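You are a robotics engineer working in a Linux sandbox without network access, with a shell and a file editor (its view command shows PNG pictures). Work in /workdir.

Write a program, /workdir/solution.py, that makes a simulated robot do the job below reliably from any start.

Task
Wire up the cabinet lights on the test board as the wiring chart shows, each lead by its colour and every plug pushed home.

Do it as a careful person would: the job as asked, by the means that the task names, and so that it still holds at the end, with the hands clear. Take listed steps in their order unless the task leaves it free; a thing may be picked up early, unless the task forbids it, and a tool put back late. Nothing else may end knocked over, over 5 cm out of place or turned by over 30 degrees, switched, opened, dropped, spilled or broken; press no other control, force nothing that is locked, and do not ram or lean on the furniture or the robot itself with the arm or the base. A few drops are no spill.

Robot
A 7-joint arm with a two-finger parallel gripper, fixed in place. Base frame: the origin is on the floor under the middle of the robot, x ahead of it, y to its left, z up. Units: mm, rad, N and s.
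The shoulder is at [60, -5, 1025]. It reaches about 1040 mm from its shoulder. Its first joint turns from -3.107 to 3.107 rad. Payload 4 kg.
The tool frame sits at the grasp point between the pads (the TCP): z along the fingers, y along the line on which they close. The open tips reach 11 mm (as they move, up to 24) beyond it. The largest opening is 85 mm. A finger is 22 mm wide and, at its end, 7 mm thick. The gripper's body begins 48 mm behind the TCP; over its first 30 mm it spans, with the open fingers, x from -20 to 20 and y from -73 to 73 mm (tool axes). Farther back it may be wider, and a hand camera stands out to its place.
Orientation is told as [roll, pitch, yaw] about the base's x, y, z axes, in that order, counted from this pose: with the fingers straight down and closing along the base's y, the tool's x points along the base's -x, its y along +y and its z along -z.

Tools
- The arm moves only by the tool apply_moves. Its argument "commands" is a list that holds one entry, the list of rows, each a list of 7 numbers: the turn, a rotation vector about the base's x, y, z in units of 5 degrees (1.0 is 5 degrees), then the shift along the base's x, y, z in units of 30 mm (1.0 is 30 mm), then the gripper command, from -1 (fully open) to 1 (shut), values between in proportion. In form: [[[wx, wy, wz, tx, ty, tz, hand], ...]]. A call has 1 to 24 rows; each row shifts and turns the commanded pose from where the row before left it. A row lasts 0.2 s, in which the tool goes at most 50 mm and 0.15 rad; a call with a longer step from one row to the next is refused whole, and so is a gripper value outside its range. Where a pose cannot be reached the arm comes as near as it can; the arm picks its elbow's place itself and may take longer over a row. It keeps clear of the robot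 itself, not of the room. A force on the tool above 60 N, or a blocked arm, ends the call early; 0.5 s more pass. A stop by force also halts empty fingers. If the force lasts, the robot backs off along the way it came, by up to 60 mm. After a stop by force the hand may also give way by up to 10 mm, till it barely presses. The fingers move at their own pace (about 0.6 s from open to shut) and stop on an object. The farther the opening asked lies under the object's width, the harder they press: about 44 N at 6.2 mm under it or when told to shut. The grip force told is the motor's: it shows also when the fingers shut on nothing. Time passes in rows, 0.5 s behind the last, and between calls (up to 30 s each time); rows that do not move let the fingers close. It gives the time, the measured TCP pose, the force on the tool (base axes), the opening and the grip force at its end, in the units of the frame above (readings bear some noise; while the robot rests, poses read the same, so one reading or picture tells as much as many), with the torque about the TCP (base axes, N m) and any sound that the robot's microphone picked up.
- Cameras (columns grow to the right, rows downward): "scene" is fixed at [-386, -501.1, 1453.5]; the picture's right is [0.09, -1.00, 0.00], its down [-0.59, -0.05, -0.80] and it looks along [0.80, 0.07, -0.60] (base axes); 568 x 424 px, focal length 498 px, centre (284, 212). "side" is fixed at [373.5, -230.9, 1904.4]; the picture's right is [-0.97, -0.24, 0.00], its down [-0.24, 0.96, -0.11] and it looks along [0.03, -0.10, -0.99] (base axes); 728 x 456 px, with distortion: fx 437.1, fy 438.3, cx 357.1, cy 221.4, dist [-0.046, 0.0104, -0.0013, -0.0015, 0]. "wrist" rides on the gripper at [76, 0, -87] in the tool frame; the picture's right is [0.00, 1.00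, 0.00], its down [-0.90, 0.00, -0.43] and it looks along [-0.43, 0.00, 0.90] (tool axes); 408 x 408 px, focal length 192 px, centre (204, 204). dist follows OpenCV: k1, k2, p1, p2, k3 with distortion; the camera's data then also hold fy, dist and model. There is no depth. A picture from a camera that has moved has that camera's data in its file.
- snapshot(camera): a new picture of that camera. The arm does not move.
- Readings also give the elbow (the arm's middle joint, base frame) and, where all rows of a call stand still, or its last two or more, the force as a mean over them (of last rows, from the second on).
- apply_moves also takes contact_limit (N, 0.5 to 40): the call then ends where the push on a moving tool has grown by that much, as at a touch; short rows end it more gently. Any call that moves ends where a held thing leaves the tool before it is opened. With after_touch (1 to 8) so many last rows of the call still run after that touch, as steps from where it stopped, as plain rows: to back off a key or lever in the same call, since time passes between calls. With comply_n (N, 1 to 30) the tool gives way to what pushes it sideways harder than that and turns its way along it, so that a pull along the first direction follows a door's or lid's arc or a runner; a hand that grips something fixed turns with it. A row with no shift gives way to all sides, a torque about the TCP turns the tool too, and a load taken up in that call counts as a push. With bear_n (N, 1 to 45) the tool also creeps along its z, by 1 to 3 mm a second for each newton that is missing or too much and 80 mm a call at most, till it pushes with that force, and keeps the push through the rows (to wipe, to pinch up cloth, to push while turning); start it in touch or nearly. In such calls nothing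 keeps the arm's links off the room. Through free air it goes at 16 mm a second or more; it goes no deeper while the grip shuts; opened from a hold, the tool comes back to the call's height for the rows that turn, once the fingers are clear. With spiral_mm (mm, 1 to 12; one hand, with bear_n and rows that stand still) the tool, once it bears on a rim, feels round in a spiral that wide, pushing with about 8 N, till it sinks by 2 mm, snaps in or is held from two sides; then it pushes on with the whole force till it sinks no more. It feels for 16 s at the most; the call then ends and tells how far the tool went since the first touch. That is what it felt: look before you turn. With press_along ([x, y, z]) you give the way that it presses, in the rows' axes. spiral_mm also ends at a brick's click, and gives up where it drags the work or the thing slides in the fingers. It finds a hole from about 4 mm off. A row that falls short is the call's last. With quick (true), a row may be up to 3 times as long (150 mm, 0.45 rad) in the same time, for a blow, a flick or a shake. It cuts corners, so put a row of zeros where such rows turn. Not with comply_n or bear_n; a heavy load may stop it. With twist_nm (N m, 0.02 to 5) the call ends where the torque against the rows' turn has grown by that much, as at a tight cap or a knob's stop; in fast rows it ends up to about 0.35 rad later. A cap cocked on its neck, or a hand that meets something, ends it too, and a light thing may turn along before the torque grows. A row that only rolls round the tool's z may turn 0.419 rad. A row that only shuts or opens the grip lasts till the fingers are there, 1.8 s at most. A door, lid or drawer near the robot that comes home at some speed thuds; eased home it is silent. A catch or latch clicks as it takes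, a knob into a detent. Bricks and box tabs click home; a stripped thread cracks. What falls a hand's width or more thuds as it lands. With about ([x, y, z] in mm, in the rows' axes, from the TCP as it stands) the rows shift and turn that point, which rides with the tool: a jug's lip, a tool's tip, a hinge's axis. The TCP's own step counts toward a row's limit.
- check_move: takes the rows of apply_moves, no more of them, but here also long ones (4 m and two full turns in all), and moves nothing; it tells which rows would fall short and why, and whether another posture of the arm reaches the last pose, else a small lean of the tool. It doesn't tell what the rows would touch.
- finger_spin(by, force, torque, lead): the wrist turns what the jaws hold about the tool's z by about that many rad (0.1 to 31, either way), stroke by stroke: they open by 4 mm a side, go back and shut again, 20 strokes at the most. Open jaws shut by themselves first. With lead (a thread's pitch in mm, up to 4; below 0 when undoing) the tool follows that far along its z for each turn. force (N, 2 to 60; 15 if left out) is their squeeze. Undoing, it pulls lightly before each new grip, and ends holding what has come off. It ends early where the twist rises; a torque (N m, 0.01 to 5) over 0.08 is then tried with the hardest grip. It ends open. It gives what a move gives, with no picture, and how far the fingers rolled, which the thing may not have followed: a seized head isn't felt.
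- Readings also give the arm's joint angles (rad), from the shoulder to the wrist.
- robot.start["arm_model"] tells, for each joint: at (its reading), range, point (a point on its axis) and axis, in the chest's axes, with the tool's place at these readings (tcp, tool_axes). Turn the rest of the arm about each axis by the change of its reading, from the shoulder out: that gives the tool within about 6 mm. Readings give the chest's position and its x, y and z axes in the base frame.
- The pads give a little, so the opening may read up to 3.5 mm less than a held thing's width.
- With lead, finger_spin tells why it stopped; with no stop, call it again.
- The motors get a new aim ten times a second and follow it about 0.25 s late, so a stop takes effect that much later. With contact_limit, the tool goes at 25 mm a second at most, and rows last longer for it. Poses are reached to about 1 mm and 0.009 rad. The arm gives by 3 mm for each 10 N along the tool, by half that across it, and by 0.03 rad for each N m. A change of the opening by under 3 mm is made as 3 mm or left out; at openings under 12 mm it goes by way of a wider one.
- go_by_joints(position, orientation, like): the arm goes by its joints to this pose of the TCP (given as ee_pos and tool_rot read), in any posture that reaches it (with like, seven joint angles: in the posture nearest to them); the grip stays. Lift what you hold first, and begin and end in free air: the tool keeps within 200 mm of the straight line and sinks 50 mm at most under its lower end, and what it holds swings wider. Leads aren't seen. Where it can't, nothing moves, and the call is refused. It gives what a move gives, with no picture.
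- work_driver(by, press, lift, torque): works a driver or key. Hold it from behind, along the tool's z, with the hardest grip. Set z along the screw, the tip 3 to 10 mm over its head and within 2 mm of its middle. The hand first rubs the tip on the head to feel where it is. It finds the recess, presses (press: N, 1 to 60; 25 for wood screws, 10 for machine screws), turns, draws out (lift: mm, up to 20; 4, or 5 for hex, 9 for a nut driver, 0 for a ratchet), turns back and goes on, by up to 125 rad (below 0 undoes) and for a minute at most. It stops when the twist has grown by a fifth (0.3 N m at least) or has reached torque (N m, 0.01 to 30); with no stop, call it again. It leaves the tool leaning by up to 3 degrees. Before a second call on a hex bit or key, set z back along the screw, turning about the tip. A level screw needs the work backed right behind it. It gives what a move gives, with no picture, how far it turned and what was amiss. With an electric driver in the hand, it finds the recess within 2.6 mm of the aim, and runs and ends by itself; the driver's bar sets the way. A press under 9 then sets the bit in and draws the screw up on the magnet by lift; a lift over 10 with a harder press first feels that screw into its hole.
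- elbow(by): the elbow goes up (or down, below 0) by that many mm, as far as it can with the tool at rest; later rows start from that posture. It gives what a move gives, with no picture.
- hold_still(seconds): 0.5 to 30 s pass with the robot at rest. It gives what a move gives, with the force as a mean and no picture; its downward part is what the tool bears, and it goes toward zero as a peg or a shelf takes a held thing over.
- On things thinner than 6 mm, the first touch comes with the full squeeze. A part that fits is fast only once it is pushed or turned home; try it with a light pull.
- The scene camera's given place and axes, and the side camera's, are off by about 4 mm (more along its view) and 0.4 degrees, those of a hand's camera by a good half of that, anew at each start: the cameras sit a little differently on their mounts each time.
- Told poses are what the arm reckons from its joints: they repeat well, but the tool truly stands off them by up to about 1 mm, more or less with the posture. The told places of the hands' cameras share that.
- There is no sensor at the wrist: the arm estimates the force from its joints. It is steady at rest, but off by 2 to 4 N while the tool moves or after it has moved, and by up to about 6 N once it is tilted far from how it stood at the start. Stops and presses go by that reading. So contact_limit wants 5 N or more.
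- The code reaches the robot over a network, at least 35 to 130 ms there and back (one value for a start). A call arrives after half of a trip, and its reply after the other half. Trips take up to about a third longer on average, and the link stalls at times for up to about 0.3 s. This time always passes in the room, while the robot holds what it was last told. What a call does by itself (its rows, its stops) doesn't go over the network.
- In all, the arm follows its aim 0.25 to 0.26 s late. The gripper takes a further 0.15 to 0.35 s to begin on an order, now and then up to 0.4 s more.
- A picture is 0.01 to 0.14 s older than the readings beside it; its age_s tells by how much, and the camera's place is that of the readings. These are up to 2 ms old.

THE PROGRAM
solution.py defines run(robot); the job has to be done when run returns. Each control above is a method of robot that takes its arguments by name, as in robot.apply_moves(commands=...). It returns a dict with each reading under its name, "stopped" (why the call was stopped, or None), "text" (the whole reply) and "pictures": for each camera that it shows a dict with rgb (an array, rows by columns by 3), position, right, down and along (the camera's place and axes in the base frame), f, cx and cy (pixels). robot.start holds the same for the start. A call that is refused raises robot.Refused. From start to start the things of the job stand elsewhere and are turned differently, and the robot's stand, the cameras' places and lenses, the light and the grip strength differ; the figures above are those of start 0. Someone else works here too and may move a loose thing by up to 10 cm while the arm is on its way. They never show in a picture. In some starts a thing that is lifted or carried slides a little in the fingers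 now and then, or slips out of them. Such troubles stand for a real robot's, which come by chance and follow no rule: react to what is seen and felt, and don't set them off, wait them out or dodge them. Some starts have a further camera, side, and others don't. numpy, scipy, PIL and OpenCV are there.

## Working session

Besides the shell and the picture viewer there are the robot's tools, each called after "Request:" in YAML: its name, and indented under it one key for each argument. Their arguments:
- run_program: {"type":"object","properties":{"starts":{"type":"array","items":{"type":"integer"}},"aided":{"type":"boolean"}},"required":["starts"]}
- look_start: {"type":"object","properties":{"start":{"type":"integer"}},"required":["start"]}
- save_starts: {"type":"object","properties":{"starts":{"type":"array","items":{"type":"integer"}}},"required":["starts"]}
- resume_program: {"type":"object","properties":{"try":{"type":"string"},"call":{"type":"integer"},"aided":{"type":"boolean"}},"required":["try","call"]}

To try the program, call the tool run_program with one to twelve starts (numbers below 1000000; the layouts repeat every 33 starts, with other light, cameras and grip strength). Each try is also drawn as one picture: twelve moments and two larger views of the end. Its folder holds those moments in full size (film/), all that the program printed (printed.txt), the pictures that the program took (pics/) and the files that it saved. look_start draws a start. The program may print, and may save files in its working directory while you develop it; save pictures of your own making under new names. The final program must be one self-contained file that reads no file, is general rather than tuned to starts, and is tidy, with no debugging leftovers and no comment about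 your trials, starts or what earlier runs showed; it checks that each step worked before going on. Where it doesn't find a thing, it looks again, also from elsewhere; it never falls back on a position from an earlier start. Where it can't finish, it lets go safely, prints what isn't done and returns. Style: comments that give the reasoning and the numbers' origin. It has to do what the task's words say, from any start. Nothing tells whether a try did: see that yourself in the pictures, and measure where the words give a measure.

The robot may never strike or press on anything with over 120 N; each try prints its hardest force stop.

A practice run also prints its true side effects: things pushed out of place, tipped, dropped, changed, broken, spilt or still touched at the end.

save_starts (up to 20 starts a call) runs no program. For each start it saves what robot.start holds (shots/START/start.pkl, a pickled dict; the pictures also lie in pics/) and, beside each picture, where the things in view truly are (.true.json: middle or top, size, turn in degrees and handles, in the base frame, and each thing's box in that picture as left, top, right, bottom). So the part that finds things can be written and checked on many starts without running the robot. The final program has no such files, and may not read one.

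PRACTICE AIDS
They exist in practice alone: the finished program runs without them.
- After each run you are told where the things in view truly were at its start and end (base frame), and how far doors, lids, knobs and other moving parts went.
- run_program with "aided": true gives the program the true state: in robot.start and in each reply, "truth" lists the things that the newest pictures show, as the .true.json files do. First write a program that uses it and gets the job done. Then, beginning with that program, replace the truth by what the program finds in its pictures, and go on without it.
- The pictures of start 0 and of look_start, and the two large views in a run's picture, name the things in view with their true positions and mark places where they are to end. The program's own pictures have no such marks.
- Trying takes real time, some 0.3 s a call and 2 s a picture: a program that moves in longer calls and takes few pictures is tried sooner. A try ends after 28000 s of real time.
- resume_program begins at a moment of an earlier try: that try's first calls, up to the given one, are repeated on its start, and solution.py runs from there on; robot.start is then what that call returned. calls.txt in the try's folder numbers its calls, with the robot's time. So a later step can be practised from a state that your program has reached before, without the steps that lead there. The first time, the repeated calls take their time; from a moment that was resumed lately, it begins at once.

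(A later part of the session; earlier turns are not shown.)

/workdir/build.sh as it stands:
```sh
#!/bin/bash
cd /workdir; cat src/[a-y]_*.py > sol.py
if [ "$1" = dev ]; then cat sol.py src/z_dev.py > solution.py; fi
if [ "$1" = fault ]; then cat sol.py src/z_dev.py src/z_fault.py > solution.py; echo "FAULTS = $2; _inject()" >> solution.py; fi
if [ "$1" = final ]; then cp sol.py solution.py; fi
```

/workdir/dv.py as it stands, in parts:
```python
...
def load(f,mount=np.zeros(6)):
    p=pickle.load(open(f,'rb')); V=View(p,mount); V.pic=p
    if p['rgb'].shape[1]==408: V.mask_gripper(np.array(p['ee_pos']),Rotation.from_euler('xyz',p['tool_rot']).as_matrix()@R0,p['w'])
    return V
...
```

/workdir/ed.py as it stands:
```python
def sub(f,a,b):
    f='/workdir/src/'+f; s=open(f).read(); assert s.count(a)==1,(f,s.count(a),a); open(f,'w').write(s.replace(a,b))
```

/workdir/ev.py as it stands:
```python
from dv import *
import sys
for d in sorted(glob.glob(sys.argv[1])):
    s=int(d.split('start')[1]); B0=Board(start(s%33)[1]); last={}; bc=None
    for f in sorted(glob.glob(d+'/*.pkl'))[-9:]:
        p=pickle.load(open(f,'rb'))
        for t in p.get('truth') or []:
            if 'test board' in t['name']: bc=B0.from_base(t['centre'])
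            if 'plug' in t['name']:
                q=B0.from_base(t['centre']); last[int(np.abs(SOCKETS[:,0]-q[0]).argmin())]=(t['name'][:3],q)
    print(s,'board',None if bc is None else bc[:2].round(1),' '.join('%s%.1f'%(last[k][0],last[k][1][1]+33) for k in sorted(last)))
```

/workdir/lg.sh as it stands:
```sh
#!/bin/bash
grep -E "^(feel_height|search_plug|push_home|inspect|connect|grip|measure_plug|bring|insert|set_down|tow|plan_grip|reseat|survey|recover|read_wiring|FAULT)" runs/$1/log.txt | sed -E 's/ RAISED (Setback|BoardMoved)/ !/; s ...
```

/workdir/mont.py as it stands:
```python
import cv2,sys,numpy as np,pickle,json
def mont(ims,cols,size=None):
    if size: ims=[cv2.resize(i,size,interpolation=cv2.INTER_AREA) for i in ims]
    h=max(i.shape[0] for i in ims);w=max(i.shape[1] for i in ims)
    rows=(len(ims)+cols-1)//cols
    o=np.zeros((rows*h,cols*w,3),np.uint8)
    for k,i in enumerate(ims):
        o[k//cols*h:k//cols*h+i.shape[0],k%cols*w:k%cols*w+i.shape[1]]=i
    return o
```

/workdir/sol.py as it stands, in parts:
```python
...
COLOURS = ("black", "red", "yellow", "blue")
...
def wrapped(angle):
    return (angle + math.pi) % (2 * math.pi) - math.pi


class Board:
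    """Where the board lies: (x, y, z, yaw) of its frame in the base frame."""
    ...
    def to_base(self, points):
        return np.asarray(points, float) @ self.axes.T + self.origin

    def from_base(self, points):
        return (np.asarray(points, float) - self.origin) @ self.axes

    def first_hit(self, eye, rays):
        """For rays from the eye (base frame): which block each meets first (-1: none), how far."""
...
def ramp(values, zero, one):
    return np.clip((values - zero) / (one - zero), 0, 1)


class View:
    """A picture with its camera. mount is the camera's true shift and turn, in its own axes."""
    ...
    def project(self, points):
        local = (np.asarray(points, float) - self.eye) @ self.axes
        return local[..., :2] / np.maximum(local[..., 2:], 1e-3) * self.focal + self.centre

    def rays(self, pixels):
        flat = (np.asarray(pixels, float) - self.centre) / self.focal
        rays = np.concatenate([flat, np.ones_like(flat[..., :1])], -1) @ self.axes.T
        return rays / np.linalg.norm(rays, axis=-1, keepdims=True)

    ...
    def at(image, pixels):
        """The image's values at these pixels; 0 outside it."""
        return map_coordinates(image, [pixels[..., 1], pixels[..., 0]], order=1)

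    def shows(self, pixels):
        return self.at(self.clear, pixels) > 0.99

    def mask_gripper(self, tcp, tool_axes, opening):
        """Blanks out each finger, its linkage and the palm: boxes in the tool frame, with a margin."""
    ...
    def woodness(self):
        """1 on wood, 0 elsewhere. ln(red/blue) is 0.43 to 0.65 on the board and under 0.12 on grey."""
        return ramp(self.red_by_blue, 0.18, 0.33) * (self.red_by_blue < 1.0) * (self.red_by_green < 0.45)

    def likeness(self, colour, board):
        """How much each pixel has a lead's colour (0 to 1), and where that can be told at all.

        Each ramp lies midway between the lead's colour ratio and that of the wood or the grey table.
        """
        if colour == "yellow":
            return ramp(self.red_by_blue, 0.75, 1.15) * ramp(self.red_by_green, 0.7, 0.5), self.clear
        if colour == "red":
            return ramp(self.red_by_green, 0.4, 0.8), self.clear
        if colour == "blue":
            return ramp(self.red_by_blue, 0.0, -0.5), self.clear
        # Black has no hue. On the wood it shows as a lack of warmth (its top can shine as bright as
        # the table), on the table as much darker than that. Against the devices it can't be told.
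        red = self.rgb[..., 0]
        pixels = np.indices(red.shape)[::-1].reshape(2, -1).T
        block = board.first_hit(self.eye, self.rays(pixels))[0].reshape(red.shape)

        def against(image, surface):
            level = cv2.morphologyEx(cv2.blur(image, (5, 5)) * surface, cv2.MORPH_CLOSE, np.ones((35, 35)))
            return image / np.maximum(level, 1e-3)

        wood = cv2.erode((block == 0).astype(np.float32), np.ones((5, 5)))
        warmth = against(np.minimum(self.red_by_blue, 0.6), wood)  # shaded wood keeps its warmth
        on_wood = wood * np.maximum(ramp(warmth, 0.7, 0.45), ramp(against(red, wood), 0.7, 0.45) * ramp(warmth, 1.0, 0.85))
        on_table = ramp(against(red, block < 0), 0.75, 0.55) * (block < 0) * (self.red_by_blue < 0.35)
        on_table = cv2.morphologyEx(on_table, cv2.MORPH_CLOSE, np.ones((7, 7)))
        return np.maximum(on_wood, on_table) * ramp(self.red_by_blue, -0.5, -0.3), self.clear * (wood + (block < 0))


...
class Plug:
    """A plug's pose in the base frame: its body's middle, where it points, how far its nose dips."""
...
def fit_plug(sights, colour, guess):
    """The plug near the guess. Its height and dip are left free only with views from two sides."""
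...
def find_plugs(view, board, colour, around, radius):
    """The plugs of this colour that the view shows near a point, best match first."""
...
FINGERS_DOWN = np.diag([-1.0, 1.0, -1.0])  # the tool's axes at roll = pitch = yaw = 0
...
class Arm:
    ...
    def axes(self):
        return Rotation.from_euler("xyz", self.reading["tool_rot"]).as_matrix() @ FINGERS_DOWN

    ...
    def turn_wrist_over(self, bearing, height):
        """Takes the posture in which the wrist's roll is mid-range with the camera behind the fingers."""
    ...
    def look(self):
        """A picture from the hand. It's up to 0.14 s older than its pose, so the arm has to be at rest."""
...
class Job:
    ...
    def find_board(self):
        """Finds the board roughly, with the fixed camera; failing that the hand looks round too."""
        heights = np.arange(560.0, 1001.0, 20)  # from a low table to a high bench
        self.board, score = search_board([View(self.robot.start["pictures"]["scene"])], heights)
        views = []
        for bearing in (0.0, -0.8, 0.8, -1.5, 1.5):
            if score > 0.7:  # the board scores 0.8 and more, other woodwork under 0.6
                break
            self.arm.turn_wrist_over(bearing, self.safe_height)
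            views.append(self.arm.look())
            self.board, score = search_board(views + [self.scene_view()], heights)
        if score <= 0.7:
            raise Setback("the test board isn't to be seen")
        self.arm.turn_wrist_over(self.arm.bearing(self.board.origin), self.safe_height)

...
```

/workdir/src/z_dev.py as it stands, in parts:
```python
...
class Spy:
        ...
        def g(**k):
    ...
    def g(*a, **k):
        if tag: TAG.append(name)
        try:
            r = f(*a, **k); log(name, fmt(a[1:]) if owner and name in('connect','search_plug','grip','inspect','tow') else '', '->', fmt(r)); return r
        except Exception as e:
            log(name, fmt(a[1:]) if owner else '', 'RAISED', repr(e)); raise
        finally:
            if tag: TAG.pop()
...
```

```bash
cd /workdir && sed -n 290,530p src/g_job.py; cat src/z_dev.py src/z_fault.py
```

```text
        # The tips have to get under a cord's middle, so for that they come down till they touch.
        lower = 1.5 if width < PLUG_HALF_WIDTH else 0.0
        self.arm.move(place - lower * UP, spot.azimuth, lean, stride=5, within=1.5, contact_limit=7)
        if np.linalg.norm(self.arm.tcp - place) > 3:
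            raise Setback("the fingers met something on their way down")
        self.arm.set_opening(0)
        if not self.arm.holds(width):
            raise Setback("the fingers missed their hold")
        middle = (spot.middle - self.arm.tcp) @ self.arm.axes
        middle[1] = 0  # the pads centre it and square it up
        self.held = Held(width, middle, lean - spot.dip)

    def let_go(self):
        self.held = None
        if self.arm.opening == 0:
            self.arm.set_opening(GRIP_OPENING)
        self.rise()

    # ----- Carrying -----

    @property
    def held_spot(self):
        return self.board.from_base(self.arm.tcp + self.arm.axes @ self.held.middle)

    def shift(self, spot, azimuth=None, stride=20, contact_limit=MOST_PULL, **options):
        """Moves what is held, level, towards a spot in the board's frame; tells whether it got there."""
        azimuth = self.forward if azimuth is None else azimuth
        tcp = self.board.to_base(spot) - tool_axes(azimuth, self.held.lean) @ self.held.middle
        arrived = self.arm.move(tcp, azimuth, self.held.lean, stride, contact_limit=contact_limit, **options)
        if not self.arm.holds(self.held.width):
            self.held = None
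            raise Setback("the lead slipped out of the fingers")
        return arrived

    def carry(self, spot, azimuth=None, **options):
        if not self.shift(spot, azimuth, **options):
            raise Setback("the lead is caught, or the hand is in the way of something")

    def lift_into_lane(self, height=CARRY_Z):
        """Lifts what is held and, from beside the devices, takes it round their corner."""
        u, v, _ = self.held_spot
        self.carry([u, v, height], self.arm.attitude[0])
        if v > -20:
            self.carry([u, -20, height])
            self.carry([u - 30 * np.sign(u), LANE_V, height])

    def bring(self, k):
        """Takes the held plug round the front of the devices to socket k."""
        u, v, _ = self.held_spot
        side = 1 if u > SOCKETS[k, 0] else -1
        self.lift_into_lane()
        # Drawn along by nearly the cord's length, the lead's other plug follows out in front of the
        # devices; by all of it, the bow of the cord would take that plug over the board's edge.
        beyond = u - (CORD_LENGTH - 15) * side
        if v > -20 and not self.plugged_with(self.wiring[k]) and (SOCKETS[k, 0] - beyond) * side > 0:
            self.carry([beyond, LANE_V, CARRY_Z])
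            side = -side
        self.carry([SOCKETS[k, 0] + 55 * side, LANE_V + 13, CARRY_Z])  # from here the socket shows beside the fingers
        self.follow_board(self.arm.look())
        self.carry([SOCKETS[k, 0], LANE_V + 13, CARRY_Z - 15])

    def set_down(self, k):
        """Lays the plug for socket k, held itself or by its cord, on a clear spot in the lane."""
        colour, ahead = self.wiring[k], self.held.ahead
        anchor = np.mean(SOCKETS[self.plugged_with(colour), 0].tolist() or [self.expected[colour][0]])
        # Within the cord's easy reach, 75 mm from the cords of seated plugs, else near the socket.
        spots = [u for u in range(-320, 321, 10) if 70 <= abs(u - anchor) <= 230]
        u = min(spots, key=lambda u: abs(u - SOCKETS[k, 0]) - 6 * min([75, *abs(u - SOCKETS[list(self.plugged), 0])]))
        slant = -0.7 * np.sign(u - anchor)  # outward, the way the stiff cord wants to lie
        along = heading(math.pi / 2 + slant)
        spot = np.array([u, LANE_V - 5, PLUG_HALF_WIDTH]) - ahead * along
        height = CARRY_Z + min(ahead / 2, 50)  # a plug hangs from its cord
        self.lift_into_lane(height)
        self.carry([*(spot + ahead / 3 * along)[:2], height], self.forward + slant)
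        self.shift(spot, self.forward + slant, stride=5, contact_limit=7)
        self.expected[colour] = (u, LANE_V)
        self.let_go()

    def tow(self, k, plug):
        """Moves a plug that the fingers can't get at, or that doesn't show, by its cord."""
        colour = self.wiring[k]
        if not plug and not self.plugged_with(colour):
            raise Setback("no loose plug is to be seen")
        known = plug or self.seated_plug(self.plugged_with(colour)[0])
        # From straight above, the cord's unknown height hardly shifts it in the picture.
        view = self.view_of(known.middle - 70 * heading(known.azimuth), 230, self.forward, slant=0.0)
        cord = trace_cord(view, self.board, colour, known)
        if not plug:  # followed from the seated plug; take it near where it ends, 60 mm from that plug at least
            cord = [Plug(spot.middle, spot.azimuth + math.pi, match=spot.match) for spot in cord[:4:-1]]
        skipped = 3 * (self.tows % 3)  # try another place each time
        plan = self.plan_grip(view, cord[skipped:], 2 * CORD_RADIUS)
        self.tows += 1
        if not plan:
            raise Setback("there is no room for the fingers along the cord")
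        index, lean, opening = plan
        spot = cord[skipped + index]
        self.grip(spot, 2 * CORD_RADIUS, lean, opening)
        self.held = self.held._replace(ahead=CORD_START + CORD_STEP * (skipped + index + 1))
        # First back and a little up, out from under seated plugs and away from the devices.
        self.carry(self.board.from_base(spot.middle - 25 * heading(spot.azimuth) + 12 * UP), spot.azimuth)
        self.set_down(k)

    # ----- Plugging in -----

    def push_home(self, k, offset=np.zeros(3)):
        """Pushes the plug straight in; gives how far it stopped short of home.

        The catch takes about 12 N and the loose board slides from about 22 N. The first push stays
        well under that, and only a second may go on to the board's limit.
        """
        home = SOCKETS[k] + HOME + offset
        for limit in (19, 24):
            self.shift(home + [0, 14, 0], stride=1.5, contact_limit=limit, within=20)
            short = home[1] - self.held_spot[1]
            if not self.arm.reading["stopped"]:  # still pressing: ease off by the arm's give of 0.6 mm a newton
                push = -np.array(self.arm.reading["contact_force"]) @ heading(self.forward)
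                self.arm.run_rows([(np.zeros(3), -0.6 * max(push - 2, 0) * heading(self.forward))])
            if not 2 < short < BUTTING:
                break
        return short

    def insert(self, k):
        """The mouth guides a barrel in from 2 mm off; where it butts, aim higher, lower and to the sides."""
        for offset in np.array([(0, 0, 0), (0, 0, 3), (0, 0, -3), (2.5, 0, 0), (-2.5, 0, 0)]):
            self.shift(SOCKETS[k] + HOME + offset - [0, BARREL_LENGTH + 7, 0], stride=10, within=0.5)
            if self.push_home(k, offset) < BUTTING:
                self.plugged.add(k)
                return self.let_go()
        self.carry([SOCKETS[k, 0], LANE_V + 13, SOCKETS[k, 2]])
        raise Setback("the plug doesn't enter its socket")

    def plug_in(self, k):
        """Finds a plug of socket k's colour and plugs it in, or first moves it to where that can be done."""
        colour = self.wiring[k]
        plug, plan = self.search_plug(colour), None
        if plug:
            self.dead_ends.append(plug.middle)
            if self.leans_for(plug) and self.failures_at(plug) != 3:  # twice by the plug, then by the cord
                plug, view = self.measure_plug(colour, plug)
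                plan = self.plan_grip(view, [plug], 2 * PLUG_HALF_WIDTH)
        if not plan:
            return self.tow(k, plug)
        self.grip(plug, 2 * PLUG_HALF_WIDTH, *plan[1:])
        self.dead_ends.pop()
        self.expected[colour] = ((self.held_spot[0] + SOCKETS[k, 0]) / 2, LANE_V)  # its other plug follows part way
        self.bring(k)
        self.insert(k)

    def inspect(self, k):
        """Looks down on socket k and notes what it shows; gives the plug that is in it."""
        colour, sights = self.wiring[k], []
        self.home.discard(k)
        # A plug that fell out can lie right under its socket: for one that isn't home, a second
        # view from 80 mm to the side tells its height.
        for sideways in (0, -80 * np.sign(SOCKETS[k, 0])):
            view = self.view_of(self.board.to_base(SOCKETS[k] + HOME + [sideways, 0, 0]), 155, self.forward, slant=-0.1)
            self.follow_board(view)
            sights.append((view, *view.likeness(colour, self.board)))
            plug = fit_plug(sights, colour, self.seated_plug(k))
            aside, gap, sag = SOCKETS[k] + HOME - self.board.from_base(plug.middle)
            in_line = plug.match > 0.4 and abs(aside) < 3 and abs(sag) < 7 and abs(wrapped(plug.azimuth - self.forward)) < 0.2
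            if in_line and abs(gap) < MOST_GAP:
                self.home.add(k)
                break
        if not in_line or abs(gap) > BARREL_LENGTH - 1.5:
            self.plugged.discard(k)
            self.expected[colour] = (SOCKETS[k, 0], LANE_V)
            raise Setback("the plug isn't in its socket")
        return Plug(self.board.to_base(SOCKETS[k] + HOME - [0, gap, 0]), self.forward)

    def reseat(self, k, plug):
        """Takes a plug that stands out of its socket afresh and pushes it on."""
        self.grip(plug, 2 * PLUG_HALF_WIDTH, min(self.leans_for(plug), default=MOST_LEAN), 22)
        self.push_home(k)
        self.let_go()

    def recover(self, k):
        """Frees the hand after a setback: what it holds goes on a clear spot, or else down where it is."""
        try:
            if self.held and k not in self.plugged:
                self.set_down(k)
        except Setback:
            if self.held:
                self.shift([*self.held_spot[:2], PLUG_HALF_WIDTH], self.arm.attitude[0], stride=5, contact_limit=7)
        finally:
            self.let_go()

    def connect(self, k):
        """Gets a plug of the right colour home in socket k, going back over what doesn't work."""
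        self.dead_ends, self.tows = [], 0
        for _ in range(12):
            try:
                if k not in self.plugged:
                    self.plug_in(k)
                if k in self.plugged:
                    plug = self.inspect(k)
                    if k in self.home:
                        return
                    self.reseat(k, plug)
            except Setback as setback:
                print(f"{self.wiring[k]} plug, {SOCKET_NAMES[k]}: {setback}")
                with suppress(Setback):
                    self.recover(k)
                if isinstance(setback, BoardMoved):
                    self.locate_board()

    def work(self):
        self.find_board()
        self.locate_board()
        self.read_wiring()
        # Inner leads first, as they lie in the outer ones' way; each to its farther socket first,
        # which draws its other plug out in front of the devices without crossing the cord.
        order = []
        for colour in sorted(COLOURS, key=lambda name: (self.expected[name][0] < 0, abs(self.expected[name][0]))):
            sockets = [k for k in self.empty if self.wiring[k] == colour]
            order += sorted(sockets, key=lambda k: -abs(SOCKETS[k, 0] - self.expected[colour][0]))
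        for k in order:
            self.connect(k)
        # Work on one lead can pull on another: go over them all till a round needs no grip.
        for _ in range(3):
            grips = self.grips
            for k in range(len(SOCKETS)):
                self.connect(k)
            if self.grips == grips:
                break
        self.fly(self.board.to_base([0, LANE_V, 2.5 * TRAVEL_Z]), self.forward, 0)


def run(robot):
    job = Job(robot)
    try:
        job.work()
    except (Setback, robot.Refused) as setback:
        print("Stopped:", setback)
        if job.board:
            job.let_go()
    for k, name in enumerate(SOCKET_NAMES):
        if k not in job.home:
            print("Not done: the plug for", name)

# ======== dev wrapper (not in the final file) ========
import pickle, time
_run = run
LOG = open('log.txt', 'w')
def log(*a):
    print(*a, file=LOG); LOG.flush()
class Spy:
    def __init__(s, r): s.r = r; s.start = r.start; s.Refused = r.Refused; s.truth = {}; s.n = 0; s.calls = 0; s.note(r.start); s.last = r.start
    def note(s, rep):
        if rep.get('truth'): s.now = rep['truth']
    def __getattr__(s, name):
        f = getattr(s.r, name)
        def g(**k):
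            s.calls += 1
            rep = f(**k); s.note(rep); s.last = rep if 'ee_pos' in rep else s.last
            if name == 'snapshot':
                s.n += 1
                pic = dict(rep['pictures'][k['camera']]); pic.update(ee_pos=s.last['ee_pos'], tool_rot=s.last['tool_rot'], w=s.last['gripper_width'], truth=rep.get('truth'), tag=TAG[-1],
                    board=None if JOB[0].board is None else JOB[0].board.pose, mount=JOB[0].arm.mount, seated=sorted(JOB[0].plugged))
                pickle.dump(pic, open('%03d_%s.pkl' % (s.n, TAG[-1]), 'wb'))
                log('  [%d] pic %d %s' % (s.calls, s.n, TAG[-1]))
            else:
                b = JOB[0].board
                log('  [%d] %s t%.1f' % (s.calls, name[:5], rep['clock']), np.round(b.from_base(rep['ee_pos']) if b else rep['ee_pos'], 1), 'F', np.round(np.array(rep['contact_force']) @ (b.axes if b else np.eye(3)), 1), 'w', rep['gripper_width'], 'q', np.round(rep['joint angles'], 1), (rep['stopped'] or '')[:70], *[l for l in rep['text'].split('\n') if 'sound' in l.lower() or 'click' in l.lower() or 'hear' in l.lower()])
            return rep
        return g
TAG = ['-']; JOB = [None]; SPY = [None]
def truth_of(p):
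    T = [t for t in getattr(SPY[0], 'now', []) if 'plug' in t['name']]
    return min(T, key=lambda t: np.linalg.norm(np.array(t['centre']) - p)) if T else None
def fmt(x):
    b = JOB[0].board
    if isinstance(x, Plug):
        s = 'Plug(%s az%.0f dip%.0f m%.2f)' % (b.from_base(x.middle).round(1), math.degrees(wrapped(x.azimuth - JOB[0].forward)), math.degrees(x.dip), x.match)
        t = truth_of(x.middle)
        if t: s += ' err%s %.0f tilt%s' % (((x.middle - t['centre']) @ x.axes).round(1), math.degrees(wrapped(x.azimuth - math.radians(t['yaw'] + 90))), t['tilt'])
        return s
    if isinstance(x, (list, tuple)): return '(' + ', '.join(map(fmt, x)) + ')'
    if isinstance(x, View): return 'view'
    if isinstance(x, Board): return 'Board%s' % np.r_[x.pose[:3], math.degrees(x.yaw)].round(2)
    if isinstance(x, (float, np.ndarray, np.floating)): return str(np.round(x, 2 if np.abs(x).max(initial=0) > .05 else 4))
    return str(x)
def trace(owner, name, tag=True):
    f = getattr(owner, name) if owner else globals()[name]
    def g(*a, **k):
        if tag: TAG.append(name)
        try:
            r = f(*a, **k); log(name, fmt(a[1:]) if owner and name in('connect','search_plug','grip','inspect','tow') else '', '->', fmt(r)); return r
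        except Exception as e:
            log(name, fmt(a[1:]) if owner else '', 'RAISED', repr(e)); raise
        finally:
            if tag: TAG.pop()
    if owner: setattr(owner, name, g)
    else: globals()[name] = g
for _n in 'find_board survey feel_height read_wiring search_plug measure_plug plan_grip grip bring insert push_home inspect connect recover set_down tow reseat'.split():
    if hasattr(Job, _n): trace(Job, _n)
trace(Job, 'loose_plugs', False); trace(None, 'fit_board', False); trace(None, 'search_board', False)
_fp = fit_plug
def fit_plug(sights, *a, **k):
    r = _fp(sights, *a, **k)
    if len(sights) > 1 or TAG[-1] == 'inspect': log('fit_plug', fmt(r))
    return r
_init = Job.__init__
def _i(s, r): JOB[0] = s; _init(s, r)
Job.__init__ = _i
_look = Arm.look
def _l(s):
    v = _look(s)
    if s.opening == 0:
        t = truth_of(s.tcp)
        if t: log('   TRUE in hand', ((np.array(t['centre']) - s.tcp) @ s.axes).round(1), 'board', JOB[0].board.from_base(t['centre']).round(1), 'tilt', t['tilt'], 'yaw', round(math.degrees(wrapped(math.radians(t['yaw'] + 90) - s.attitude[0]))))
    return v
Arm.look = _l
def run(robot):
    SPY[0] = Spy(robot); t = time.time()
    _run(SPY[0])
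    print('sim', SPY[0].last['clock'], 'calls', SPY[0].calls, 'pics', SPY[0].n, 'real', round(time.time() - t))
# ======== fault injection (dev only) ========
def _inject():
    rng = [None]; count = {'drop': 0, 'slide': 0, 'board': 0}
    def R():
        if rng[0] is None: rng[0] = np.random.default_rng(int(abs(SPY[0].start['pictures']['scene']['rgb'].sum())) % 100000)
        return rng[0]
    _carry = Job.carry
    def carry(s, spot, azimuth=None, **o):
        if count['drop'] < FAULTS.get('drop', 0) and R().random() < 0.12:
            count['drop'] += 1; f = R().random(); here = s.held_spot
            s.shift(here + f * (np.array(spot) - here), azimuth, **o)
            log('FAULT drop at', s.held_spot.round())
            s.arm.set_opening(24); s.arm.set_opening(0)
        return _carry(s, spot, azimuth, **o)
    Job.carry = carry
    _ins = Job.insert
    def insert(s, k):
        if count['slide'] < FAULTS.get('slide', 0) and R().random() < 0.4:
            count['slide'] += 1; d = R().uniform(-1, 1, 3) * [5, 0.15, 6]
            log('FAULT slide', d.round(2)); s.held = s.held._replace(middle=s.held.middle + [d[0], 0, d[2]], lean=s.held.lean + d[1])
        return _ins(s, k)
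    Job.insert = insert
    _con = Job.connect
    def connect(s, k):
        if count['board'] < FAULTS.get('board', 0) and R().random() < 0.25:
            count['board'] += 1; d = R().uniform(-1, 1, 4) * [70, 70, 0, 0.08]
            log('FAULT board', d.round(2)); s.board = Board(s.board.pose + d)
        return _con(s, k)
    Job.connect = connect
    if FAULTS.get('blind'):
        _v = View.__init__
        def vi(s, picture, *a):
            if picture['rgb'].shape[1] != 408: picture = dict(picture, rgb=picture['rgb'] * 0 + 90)
            _v(s, picture, *a)
        View.__init__ = vi
```

```bash
cd /workdir && cat runs/015_start36/log.txt | cut -c1-220; cat runs/015_start36/printed.txt; python3 ev.py 'runs/015_*'; for s in 34 35 42; do echo == $s; ./lg.sh 015_start$s 120; cat runs/015_start$s/printed.txt; done
```

```text
search_board  -> (Board[-160.   550.   580.    67.5], 0.2)
  [1] apply t2.4 [-184.5 -735.7  499.3] F [-0.6  1.5  2.5] w 85.2 q [-0.5  0.4 -1.2  1.5  0.4  1.5  2.5] 
  [3] go_by t13.4 [-270.6 -783.3  500.4] F [0.  0.  0.8] w 85.2 q [ 0.7  0.3  0.9  1.5  2.9 -1.4  0.2] 
  [4] pic 1 find_board
  [5] pic 2 find_board
search_board  -> (Board[670.  100.  740.  -42.5], 0.26)
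  [6] apply t16.2 [ -87.2 -215.3  339.1] F [-0.7 -0.3  1.1] w 85.2 q [ 0.7  0.3  0.9  1.5  2.9 -1.4  0.2] 
  [7] go_by t19.0 [  16.8 -509.3  339.2] F [-1.2  0.7  0.4] w 85.2 q [-0.1  0.3  0.9  1.5  2.9 -1.4  0.2] 
  [8] pic 3 find_board
  [9] pic 4 find_board
search_board  -> (Board[  60. -750.  580.  110.], 0.3)
  [10] apply t21.9 [ 340.  -420.4  500.6] F [1.5 0.3 0.1] w 85.2 q [-0.1  0.3  0.9  1.5  2.9 -1.5  0.2] 
  [11] go_by t26.6 [ 879.5 -616.8  499.7] F [0.5 1.4 0.7] w 85.2 q [ 1.4  0.3  0.8  1.5  2.9 -1.4  0.2] 
  [12] pic 5 find_board
  [13] pic 6 find_board
search_board  -> (Board[370.  370.  760.  -42.5], 0.58)
  [14] apply t29.8 [ 33.1 -82.  319.9] F [-1.1 -1.   0.7] w 85.2 q [ 1.4  0.3  0.8  1.5  2.9 -1.4  0.2] 
  [15] go_by t36.2 [ 311.8 -757.3  319.5] F [-0.2 -0.5  1.8] w 85.2 q [-0.8  0.3  0.9  1.5  2.9 -1.5  0.3] 
  [16] pic 7 find_board
  [17] pic 8 find_board
search_board  -> (Board[370.  370.  760.  -42.5], 0.58)
  [18] apply t39.4 [ 312.  -757.   319.6] F [-0.3 -0.4  1.8] w 85.2 q [-0.8  0.3  0.9  1.5  2.9 -1.5  0.3] 
find_board () RAISED Setback("the wrist can't be turned over")
Stopped: the wrist can't be turned over
Not done: the plug for driver OUT
Not done: the plug for sensor IN
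Not done: the plug for sensor OUT
Not done: the plug for splitter IN
Not done: the plug for splitter A
Not done: the plug for splitter B
Not done: the plug for puck light IN
Not done: the plug for bar light IN
sim 39.4 calls 20 pics 8 real 53
34 board [0.7 3. ] bla1.5 bla1.4 red1.8 red2.7 blu2.3 yel2.6 yel2.3 blu3.2
35 board [-0.2  0.1] bla0.6 bla-0.1 red0.2 red0.2 blu0.5 yel0.2 yel0.2 blu0.9
36 board [-0.2  0.3] red105.4 yel104.4
42 board [0.2 5.1] bla2.5 bla3.8 red3.9 red5.1 blu5.2 yel6.3 yel5.6 blu7.8
== 34
feel_height -> 760.95
yellow [297.5 69. 6. ] az-1 m0.85)| push 0.97
yellow [216.7 -75.3 6. ] az-49 m0.91)|FAULT slide [ 4.53 0.08 -2.01]| push 10.31| push 4.73
blue [387. 70.2 6. ] az-1 m0.74)| push -0.14
blue [274.6 -66.6 6. ] az-58 m0.81)|FAULT slide [-0.34 0.09 1.68]| push 1.39| push 0.18|reseat -> None|FAULT board [-8.040e+00 -4.805e+01 -0.000e+00 -2.000e-02]|search_plug (red) !("the board isn't where it was")|feel_height -> 761.5
red [-297.3 70. 6. ] az-1 m0.82)| push 0.8
red [-195.1 -79.8 6. ] az55 m0.91)|FAULT drop at [-196. -79. 15.]|bring (2) !('the lead slipped out of the fingers')
red [-194.5 -78.5 6. ] az53 m0.90)|FAULT drop at [-141. -59. 52.]|bring (2) !('the lead slipped out of the fingers')
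red [-141.8 -51.8 6. ] az20 m0.88)| push 0.15
black [-387.6 70.1 6. ] az0 m0.80)|FAULT drop at [-105. -56. 41.]|bring (1) !('the lead slipped out of the fingers')
black [-107.6 -48.3 6. ] az-3 m0.74)| push 0.1
black [-307.7 -59.7 6. ] az49 m0.83)| push 0.43|
red plug, splitter IN: the board isn't where it was
red plug, sensor OUT: the lead slipped out of the fingers
red plug, sensor OUT: the lead slipped out of the fingers
black plug, sensor IN: the lead slipped out of the fingers
sim 635.0 calls 336 pics 82 real 1345
== 35
feel_height -> 760.85
yellow [297.3 69.3 6. ] az-1 m0.89)|FAULT drop at [ 11. -56. 52.]|bring (5) !('the lead slipped out of the fingers')
yellow [ 17. -42.2 6. ] az15 m0.89)|FAULT drop at [ 16. -41. 24.]|bring (5) !('the lead slipped out of the fingers')
yellow [ 15.8 -42.8 6. ] az15 m0.86)|FAULT drop at [ 16. -42. 34.]|bring (5) !('the lead slipped out of the fingers')
yellow [ 16. -41.3 6. ] az19 m0.83)| push -0.29
yellow [216.8 -74. 6. ] az-48 m0.89)|FAULT slide [-2.81 0.04 1.95]| push -2.3
blue [387.5 70. 6. ] az-1 m0.76)| push -0.45|FAULT board [ 51.68 -57.87 0. 0.06]|search_plug (blue) !("the board isn't where it was")|feel_height -> 761.05
blue [273.8 -69.5 6. ] az-58 m0.84)| push -0.0374
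red [-298.4 69.9 6. ] az-0 m0.86)| push 0.61
red [-197.3 -79.2 6. ] az57 m0.91)| push 0.17
black [-387.8 70.1 6. ] az-0 m0.77)| push 0.14
black [-313.9 -54.1 6. ] az50 m0.78)| push 1.08|
yellow plug, splitter B: the lead slipped out of the fingers
yellow plug, splitter B: the lead slipped out of the fingers
yellow plug, splitter B: the lead slipped out of the fingers
blue plug, bar light IN: the board isn't where it was
sim 594.6 calls 318 pics 84 real 1228
== 42
feel_height -> 760.9
yellow [297.7 68.5 6. ] az-1 m0.84)|FAULT drop at [ 12. -70. 51.]|bring (5) !('the lead slipped out of the fingers')
yellow [ 9.2 -56. 6. ] az31 m0.90)|FAULT slide [ 1.88 0.01 -5.94]| push 11.34| push 10.98| push 11.25| push 10.96| push 11.02|insert (5) !("the plug doesn't enter its socket")|FAULT drop at [ 64. -56. 24.]|set_down (5) !('the lead slipped out of the fingers')
yellow [ 62.6 -53.8 6. ] az3 m0.85)| push 0.79
yellow [227.6 -64.6 6. ] az-49 m0.86)| push 1.09
blue [387.4 70.9 6. ] az-1 m0.81)|FAULT drop at [387. 71. 27.]|bring (4) !('the lead slipped out of the fingers')
blue [387. 72.5 6. ] az-3 m0.73)| push -0.51|FAULT board [-8.11 2.35 0. 0.03]
blue [273.2 -68. 6. ] az-60 m0.86)|FAULT slide [-4.25 -0.08 -4.22]| push -4.2|inspect (7) !("the board isn't where it was")|feel_height -> 761.2|inspect (7) !("the plug isn't in its socket")
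blue [228.3 -40.2 6. ] az-25 m0.88)| push -0.84
red [-298.1 69.8 6. ] az-0 m0.81)| push 0.42
red [-195.2 -79.4 6. ] az55 m0.88)| push 0.57
black [-387.5 70.7 6. ] az-1 m0.77)| push 0.94
black [-314. -52.3 6. ] az49 m0.79)| push -0.52|
yellow plug, splitter B: the lead slipped out of the fingers
yellow plug, splitter B: the plug doesn't enter its socket
blue plug, splitter A: the lead slipped out of the fingers
blue plug, bar light IN: the board isn't where it was
blue plug, bar light IN: the plug isn't in its socket
sim 656.2 calls 353 pics 84 real 1402
```

```bash
cd /workdir && grep -nE "^(loose_plugs|search_plug|survey|connect)" runs/014_start39/log.txt | cut -c1-330 | head -30; cat show.py | head -60; ls runs/014_start39 | head -30
```

```text
29:loose_plugs  -> (Plug([-387.5   71.8    6. ] az-0 dip-0 m0.78) err[-0.3  0.5  0.9] -0 tilt90, Plug([-444.3   72.1    6. ] az2 dip0 m0.75) err[0.3 1.  0.9] 1 tilt90)
30:loose_plugs  -> (Plug([561.6 -27.3 -15. ] az152 dip0 m0.71) err[ 31.7 150.7 -20.1] 152 tilt90, Plug([ 163.4 -137.   -15. ] az96 dip-0 m0.61) err[154.6 192.9 -20.1] 96 tilt90)
31:loose_plugs  -> (Plug([-353.5   71.1    6. ] az0 dip0 m0.78) err[-1.2  0.6  0.9] 0 tilt90, Plug([-297.4   71.1    6. ] az-0 dip0 m0.75) err[-1.5  0.7  0.9] -0 tilt90)
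32:loose_plugs  -> ()
33:loose_plugs  -> ()
34:loose_plugs  -> (Plug([353.2  70.2   6. ] az-0 dip0 m0.82) err[-1.   0.2  0.9] -1 tilt90, Plug([297.5  69.1   6. ] az-1 dip0 m0.65) err[-1.7 -0.3  0.9] -1 tilt90)
35:loose_plugs  -> ()
36:loose_plugs  -> (Plug([444.2  71.8   6. ] az-2 dip0 m0.77) err[ 1.2 -1.4  0.9] -2 tilt90, Plug([387.8  71.9   6. ] az-2 dip0 m0.75) err[ 0.6 -0.2  0.9] -2 tilt90)
37:survey  -> None
42:loose_plugs  -> (Plug([353.1  69.3   6. ] az-0 dip0 m0.79) err[-1.9  0.4  0.9] -1 tilt90, Plug([297.6  67.4   6. ] az-1 dip0 m0.60) err[-3.5 -0.4  0.9] -1 tilt90)
43:search_plug (yellow) -> Plug([353.1  69.3   6. ] az-0 dip0 m0.79) err[-1.9  0.4  0.9] -1 tilt90
46:loose_plugs  -> (Plug([297.7  71.1   6. ] az-1 dip0 m0.86) err[ 0.2 -0.4  0.9] -2 tilt90, Plug([353.7  71.3   6. ] az-1 dip0 m0.85) err[ 0.1 -0.2  0.9] -2 tilt90)
49:loose_plugs  -> (Plug([353.9  70.5   6. ] az-0 dip0 m0.90) err[-0.7 -0.4  0.9] -0 tilt90, Plug([298.   69.8   6. ] az1 dip0 m0.72) err[-1.1 -0.7  0.9] 0 tilt90)
80:connect (5) -> None
84:loose_plugs  -> (Plug([ 157.3 -119.     6. ] az-79 dip0 m0.90) err[-1.5  0.1  0.9] 0 tilt90)
85:search_plug (yellow) -> Plug([ 157.3 -119.     6. ] az-79 dip0 m0.90) err[-1.5  0.1  0.9] 0 tilt90
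88:loose_plugs  -> (Plug([ 157.7 -118.5    6. ] az-77 dip0 m0.85) err[-1.   0.6  0.9] 2 tilt90)
91:loose_plugs  -> (Plug([ 157.7 -118.2    6. ] az-78 dip0 m0.90) err[-0.9  0.8  0.9] 1 tilt90)
119:connect (6) -> None
123:loose_plugs  -> (Plug([387.5  71.8   6. ] az-1 dip0 m0.77) err[ 0.4 -0.   0.9] -1 tilt90, Plug([443.5  71.7   6. ] az-2 dip0 m0.74) err[ 0.9 -0.9  0.9] -2 tilt90)
124:search_plug (blue) -> Plug([387.5  71.8   6. ] az-1 dip0 m0.77) err[ 0.4 -0.   0.9] -1 tilt90
127:loose_plugs  -> (Plug([444.7  72.6   6. ] az-4 dip0 m0.83) err[ 2.  -2.   0.9] -4 tilt90, Plug([388.6  72.5   6. ] az-3 dip0 m0.81) err[ 1.2 -1.1  0.9] -3 tilt90)
130:loose_plugs  -> (Plug([387.9  72.1   6. ] az-0 dip0 m0.87) err[ 0.7 -0.5  0.9] -1 tilt90, Plug([444.4  72.3   6. ] az-2 dip0 m0.83) err[ 1.6 -1.8  0.9] -3 tilt90)
158:connect (4) -> None
162:loose_plugs  -> (Plug([275.8 -69.1   6. ] az-58 dip0 m0.86) err[0.5 0.3 0.9] -0 tilt90)
163:search_plug (blue) -> Plug([275.8 -69.1   6. ] az-58 dip0 m0.86) err[0.5 0.3 0.9] -0 tilt90
166:loose_plugs  -> (Plug([275.8 -69.3   6. ] az-56 dip0 m0.84) err[0.4 0.1 0.9] 2 tilt90)
169:loose_plugs  -> (Plug([275.5 -68.9   6. ] az-58 dip0 m0.89) err[0.4 0.6 0.9] 0 tilt90)
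197:connect (7) -> None
201:loose_plugs  -> (Plug([-354.    69.8    6. ] az-0 dip0 m0.83) err[-0.6  0.4  0.9] -0 tilt90, Plug([-297.8   69.8    6. ] az-1 dip0 m0.81) err[-0.9  0.4  0.9] -1 tilt90)
import sys,glob
from mont import *
def show(files,cols=4,out='v/a.png',crop=None,scale=1):
    ims=[]
    for f in files:
        p=pickle.load(open(f,'rb')); im=p['rgb'][...,::-1].copy()
        if crop and im.shape[1]==408: im=im[crop[1]:crop[3],crop[0]:crop[2]]
        if im.shape[1]>408: im=cv2.resize(im,None,fx=408/im.shape[1],fy=408/im.shape[1],interpolation=cv2.INTER_AREA)
        im=cv2.resize(im,None,fx=scale,fy=scale,interpolation=cv2.INTER_CUBIC)
        cv2.putText(im,f.split('/')[-1][:-4],(5,20),0,0.6,(0,255,255),2); ims.append(im)
    cv2.imwrite(out,mont(ims,cols))
001_survey.pkl
002_survey.pkl
003_survey.pkl
004_survey.pkl
005_survey.pkl
006_survey.pkl
007_search_plug.pkl
008_measure_plug.pkl
009_measure_plug.pkl
010_bring.pkl
011_inspect.pkl
012_search_plug.pkl
013_measure_plug.pkl
014_measure_plug.pkl
015_bring.pkl
016_inspect.pkl
017_search_plug.pkl
018_measure_plug.pkl
019_measure_plug.pkl
020_bring.pkl
021_inspect.pkl
022_search_plug.pkl
023_measure_plug.pkl
024_measure_plug.pkl
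025_bring.pkl
026_inspect.pkl
027_search_plug.pkl
028_measure_plug.pkl
029_measure_plug.pkl
030_bring.pkl
```

```bash
cd /workdir && mkdir -p v && cat > t7.py <<'E'
import pickle,sys,cv2,numpy as np
from sol import *
from mont import mont
p=pickle.load(open('runs/014_start39/007_search_plug.pkl','rb'))
v=View(p,p['mount']); b=Board(p['board'])
l,u=v.likeness('yellow',b)
im=p['rgb'][...,::-1]
c=v.project(b.to_base([320,70,6])).astype(int)
sl=(slice(c[1]-50,c[1]+50),slice(c[0]-50,c[0]+50))
a=cv2.resize(im[sl],None,fx=5,fy=5,interpolation=cv2.INTER_NEAREST)
k=cv2.cvtColor(cv2.resize((l[sl]*255).astype(np.uint8),None,fx=5,fy=5,interpolation=cv2.INTER_NEAREST),cv2.COLOR_GRAY2BGR)
cv2.imwrite('v/a.png',np.hstack([a,k]))
E
python3 t7.py
```

```text
(no output)
```

View /workdir/v/a.png

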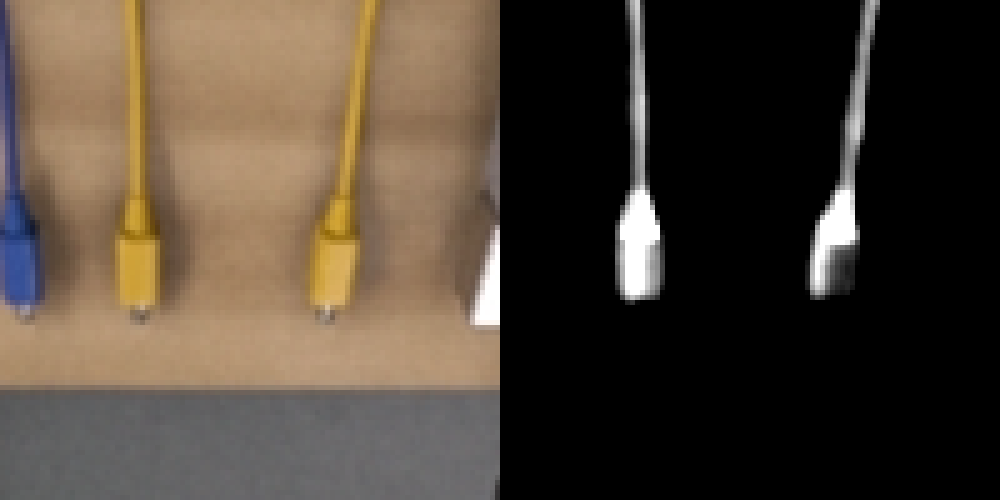

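```bash
cd /workdir && cat > t8.py <<'E'
import pickle,sys,cv2,glob,numpy as np
from sol import *
rows={c:[] for c in COLOURS}
for d in sorted(glob.glob('runs/01[1-5]_*')):
  W=[];P={c:[] for c in COLOURS}
  for f in sorted(glob.glob(d+'/*.pkl')):
    if not any(t in f for t in('search','measure','inspect')): continue
    p=pickle.load(open(f,'rb'))
    if p['rgb'].shape[1]!=408 or not p.get('truth') or p['board'] is None: continue
    v=View(p,p['mount']); b=Board(p['board'])
    ax=Rotation.from_euler('xyz',p['tool_rot']).as_matrix()@FINGERS_DOWN
    v.mask_gripper(np.array(p['ee_pos']),ax,p['w'])
    w=(v.woodness()>.9)&(v.clear>0)&(v.red_by_blue<.8)
    if w.sum()<3000: continue
    w=cv2.erode(w.astype(np.uint8),np.ones((5,5)))>0
    m=np.median(v.red_by_blue[w]); mg=np.median(v.red_by_green[w]); W.append([m,np.percentile(v.red_by_blue[w],99)-m,mg])
    for t in p['truth']:
      if 'plug' not in t['name']: continue
      c=[c for c in COLOURS if c in t['name']][0]
      px=v.project(np.array(t['centre'])+[0,0,5])
      if not v.shows(px[None])[0] or np.linalg.norm(v.eye-t['centre'])>330: continue
      if b.first_hit(v.eye,v.rays(px[None]))[1][0]<np.linalg.norm(v.eye-t['centre'])-8: continue
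      P[c].append([v.at(v.red_by_blue,px[None])[0],v.at(v.red_by_green,px[None])[0],m,mg])
  if not W: continue
  W=np.array(W); s=d[5:]+' wood %.2f..%.2f +%.2f g%.2f |'%(W[:,0].min(),W[:,0].max(),W[:,1].max(),W[:,2].mean())
  y=np.array(P['yellow']);r=np.array(P['red']);bl=np.array(P['blue'])
  if len(y): s+=' yel %s rel %s'%(np.percentile(y[:,0],[0,5,50]).round(2),np.percentile(y[:,0]-y[:,2],[0,5]).round(2))
  if len(r): s+=' red %s'%(np.percentile(r[:,1],[0,5,50]).round(2))
  if len(bl): s+=' blue %s'%(np.percentile(bl[:,0],[100,95,50]).round(2))
  print(s)
E
python3 t8.py
```

```text
011_start18 wood 0.54..0.57 +0.17 g0.24 | yel [1.31 1.46 1.52] rel [0.74 0.91] red [0.83 0.9  1.13] blue [-0.39 -0.63 -0.67]
012_start12 wood 0.51..0.55 +0.25 g0.24 | yel [0.87 0.92 1.45] rel [0.35 0.4 ] red [0.6  0.62 1.03] blue [-0.34 -0.51 -0.94]
012_start20 wood 0.45..0.48 +0.27 g0.20 | yel [0.8  0.85 1.25] rel [0.33 0.39] red [0.63 0.73 0.99] blue [-0.5  -0.64 -1.  ]
012_start21 wood 0.55..0.57 +0.19 g0.23 | yel [0.86 0.93 1.4 ] rel [0.3  0.39] red [0.74 0.75 1.  ] blue [-0.34 -0.45 -0.73]
012_start22 wood 0.52..0.56 +0.21 g0.23 | yel [0.78 0.86 1.51] rel [0.25 0.33] red [0.81 0.85 0.96] blue [-0.26 -0.42 -0.86]
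012_start23 wood 0.54..0.57 +0.22 g0.23 | yel [1.13 1.17 1.52] rel [0.58 0.61] red [0.73 0.77 1.  ] blue [-0.35 -0.62 -0.9 ]
012_start31 wood 0.55..0.59 +0.14 g0.27 | yel [1.14 1.22 1.56] rel [0.57 0.65] red [0.7  0.77 1.07] blue [-0.39 -0.47 -0.82]
013_start33 wood 0.48..0.52 +0.25 g0.22 | yel [0.96 1.07 1.39] rel [0.46 0.58] red [0.79 0.8  0.98] blue [-0.56 -0.68 -0.97]
013_start45 wood 0.51..0.56 +0.23 g0.23 | yel [0.82 1.08 1.43] rel [0.29 0.55] red [0.59 0.67 0.99] blue [-0.33 -0.45 -0.87]
013_start56 wood 0.55..0.58 +0.17 g0.25 | yel [0.74 1.   1.57] rel [0.17 0.42] red [0.66 0.75 0.99] blue [-0.27 -0.36 -0.82]
013_start62 wood 0.51..0.55 +0.24 g0.25 | yel [1.01 1.05 1.5 ] rel [0.48 0.53] red [0.71 0.76 1.09] blue [-0.25 -0.43 -0.91]
014_start38 wood 0.50..0.55 +0.24 g0.24 | yel [0.89 1.17 1.4 ] rel [0.36 0.65] red [0.66 0.82 1.  ] blue [-0.46 -0.48 -0.86]
014_start39 wood 0.45..0.49 +0.24 g0.21 | yel [0.77 0.83 1.38] rel [0.3  0.35] red [0.63 0.79 0.99] blue [-0.66 -0.73 -0.96]
014_start40 wood 0.48..0.52 +0.23 g0.23 | yel [0.73 1.11 1.37] rel [0.22 0.61] red [0.63 0.66 0.97] blue [-0.35 -0.37 -0.92]
014_start47 wood 0.56..0.59 +0.20 g0.25 | yel [0.92 1.03 1.53] rel [0.36 0.46] red [0.73 0.88 1.04] blue [-0.43 -0.56 -0.88]
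014_start61 wood 0.52..0.55 +0.23 g0.24 | yel [0.75 1.03 1.51] rel [0.21 0.5 ] red [0.61 0.84 1.17] blue [-0.28 -0.33 -0.9 ]
014_start64 wood 0.53..0.56 +0.20 g0.23 | yel [0.89 0.98 1.48] rel [0.35 0.44] red [0.67 0.82 1.01] blue [-0.51 -0.55 -0.88]
015_start34 wood 0.51..0.54 +0.23 g0.24 | yel [0.77 1.02 1.35] rel [0.24 0.49] red [0.65 0.83 1.03] blue [-0.31 -0.36 -0.87]
015_start35 wood 0.54..0.57 +0.20 g0.25 | yel [0.86 1.17 1.43] rel [0.31 0.62] red [0.75 0.87 1.04] blue [-0.29 -0.37 -0.92]
015_start42 wood 0.44..0.49 +0.29 g0.18 | yel [0.71 1.08 1.36] rel [0.24 0.62] red [0.6  0.77 0.96] blue [-0.38 -0.44 -0.94]
```

```bash
cd /workdir && cat > t9.py <<'E'
import pickle,sys,cv2,glob,numpy as np
from sol import *
def variants(v,b):
    old=v.likeness('yellow',b)[0]
    h=v.red_by_blue-2*v.red_by_green
    return [old, ramp(h,0.2,0.5)*ramp(v.red_by_blue,.55,.75), ramp(h,0.22,0.42)*ramp(v.red_by_blue,.55,.75), ramp(h,0.2,0.6)*ramp(v.red_by_blue,.5,.7)]
R=[]
for d in sorted(glob.glob('runs/01[2-5]_*')):
  for f in sorted(glob.glob(d+'/*.pkl'))[:16]:
    if not any(t in f for t in('search','measure','inspect')): continue
    p=pickle.load(open(f,'rb'))
    if p['rgb'].shape[1]!=408 or not p.get('truth') or p['board'] is None: continue
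    v=View(p,p['mount']); b=Board(p['board'])
    ax=Rotation.from_euler('xyz',p['tool_rot']).as_matrix()@FINGERS_DOWN
    v.mask_gripper(np.array(p['ee_pos']),ax,p['w'])
    V=variants(v,b)
    for t in p['truth']:
      if 'plug' not in t['name'] or 'yellow' not in t['name']: continue
      c=np.array(t['centre'],float); g=Plug(c+[0,0,1],math.radians(t['yaw']+90))
      if not v.shows(v.project(c+np.array([[x,y,0] for x in(-20,20) for y in (-20,20)]))).all() or np.linalg.norm(v.eye-c)>330: continue
      if b.first_hit(v.eye,v.rays(v.project(c[None])))[1][0]<np.linalg.norm(v.eye-c)-8: continue
      row=[]
      for L in V:
        q=fit_plug([(v,L,v.clear)],'yellow',g); e=(q.middle-c)@g.axes
        row.append([q.match,e[0],e[1],math.degrees(wrapped(q.azimuth-g.azimuth))])
      R.append((f,row))
for tag in('search','measure','inspect'):
  A=np.array([r for f,r in R if tag in f]); print(tag,len(A))
  for i in range(A.shape[1]): print('  match',np.percentile(A[:,i,0],[0,5,50]).round(2),'mean',A[:,i,1:].mean(0).round(2),'sd',A[:,i,1:].std(0).round(2),'max',np.abs(A[:,i,1:]).max(0).round(1))
E
time python3 t9.py
```

```text
search 69
  match [0.6  0.77 0.87] mean [-1.64 -0.39  0.08] sd [1.45 0.9  0.95] max [5.4 2.2 2.1]
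  match [0.82 0.84 0.87] mean [-1.17 -0.47  0.15] sd [1.31 0.79 0.88] max [4.3 2.2 2.6]
  match [0.78 0.83 0.85] mean [-1.05 -0.49  0.16] sd [1.3  0.78 0.84] max [4.1 2.3 2.5]
  match [0.75 0.81 0.88] mean [-1.26 -0.45  0.14] sd [1.31 0.8  0.9 ] max [4.4 2.2 2.5]
measure 74
  match [0.64 0.7  0.88] mean [-1.78  0.35 -0.23] sd [1.54 1.13 0.89] max [4.6 4.5 2.3]
  match [0.72 0.82 0.9 ] mean [-1.37  0.11 -0.42] sd [1.5  0.99 0.98] max [3.9 3.8 2.8]
  match [0.74 0.84 0.89] mean [-1.32  0.1  -0.38] sd [1.5  0.99 0.96] max [3.9 3.8 2.7]
  match [0.7  0.79 0.88] mean [-1.43  0.12 -0.47] sd [1.5  0.99 1.05] max [3.8 3.8 2.8]
inspect 26
  match [0.84 0.9  0.92] mean [-0.22 -0.28  0.03] sd [0.74 0.66 1.12] max [1.9 1.7 3.4]
  match [0.87 0.91 0.92] mean [-0.16 -0.31  0.04] sd [0.72 0.65 1.11] max [1.8 1.6 3.5]
  match [0.88 0.9  0.91] mean [-0.14 -0.32  0.06] sd [0.73 0.65 1.12] max [1.8 1.6 3.5]
  match [0.83 0.9  0.92] mean [-0.17 -0.29  0.05] sd [0.72 0.65 1.09] max [1.8 1.6 3.4]
real	1m28.475s
user	1m27.814s
sys	0m0.359s
```

```bash
cd /workdir && python3 - <<'E'
from ed import sub
sub('b_view.py','''        if colour == "yellow":
            return ramp(self.red_by_blue, 0.75, 1.15) * ramp(self.red_by_green, 0.7, 0.5), self.clear
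''','''        if colour == "yellow":  # a sheen pales it nearly to the wood's warmth, but its hue stays greener
            hue = self.red_by_blue - 2 * self.red_by_green
            return ramp(hue, 0.2, 0.5) * ramp(self.red_by_blue, 0.55, 0.75), self.clear
''')
sub('g_job.py','''        for bearing in (0.0, -0.8, 0.8, -1.5, 1.5):
            if score > 0.7:  # the board scores 0.8 and more, other woodwork under 0.6
                break
            self.arm.turn_wrist_over(bearing, self.safe_height)
            views.append(self.arm.look())
''','''        for bearing in (0.0, 0.8, 1.5, 0.0, -0.8, -1.5):  # a picture spans 1.6 rad of the table
            if score > 0.7:  # the board scores 0.8 and more, other woodwork under 0.6
                break
            self.arm.turn_wrist_over(bearing, self.safe_height)
            views.append(self.arm.look())
''')
E
./build.sh; cat > t10.py <<'E'
import pickle,sys,cv2,glob,numpy as np
from sol import *
import sol
fp=0;n=0;ms=[]
for d in sorted(glob.glob('runs/01[3-5]_*')):
  for f in sorted(glob.glob(d+'/*.pkl')):
    if not ('search' in f): continue
    p=pickle.load(open(f,'rb'))
    if p['rgb'].shape[1]!=408 or not p.get('truth') or p['board'] is None: continue
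    v=View(p,p['mount']); b=Board(p['board'])
    ax=Rotation.from_euler('xyz',p['tool_rot']).as_matrix()@FINGERS_DOWN
    v.mask_gripper(np.array(p['ee_pos']),ax,p['w'])
    T=np.array([t['centre'] for t in p['truth'] if 'plug' in t['name'] and 'yellow' in t['name']]).reshape(-1,3)
    ray=v.axes[:,2]; c=v.eye+ray*(b.origin[2]-v.eye[2])/ray[2]
    for q in find_plugs(v,b,'yellow',c,260):
        n+=1
        if not len(T) or np.linalg.norm(np.cross(T-v.eye,v.rays(v.project(q.middle))),axis=1).min()>10: fp+=1; print(f,b.from_base(q.middle).round(),round(q.match,2))
        else: ms.append(q.match)
print(n,fp,np.percentile(ms,[0,5,50]))
E
time python3 t10.py
```

```text
151 0 [0.6171871  0.76349776 0.84056819]
real	2m34.286s
user	2m32.141s
sys	0m1.373s
```

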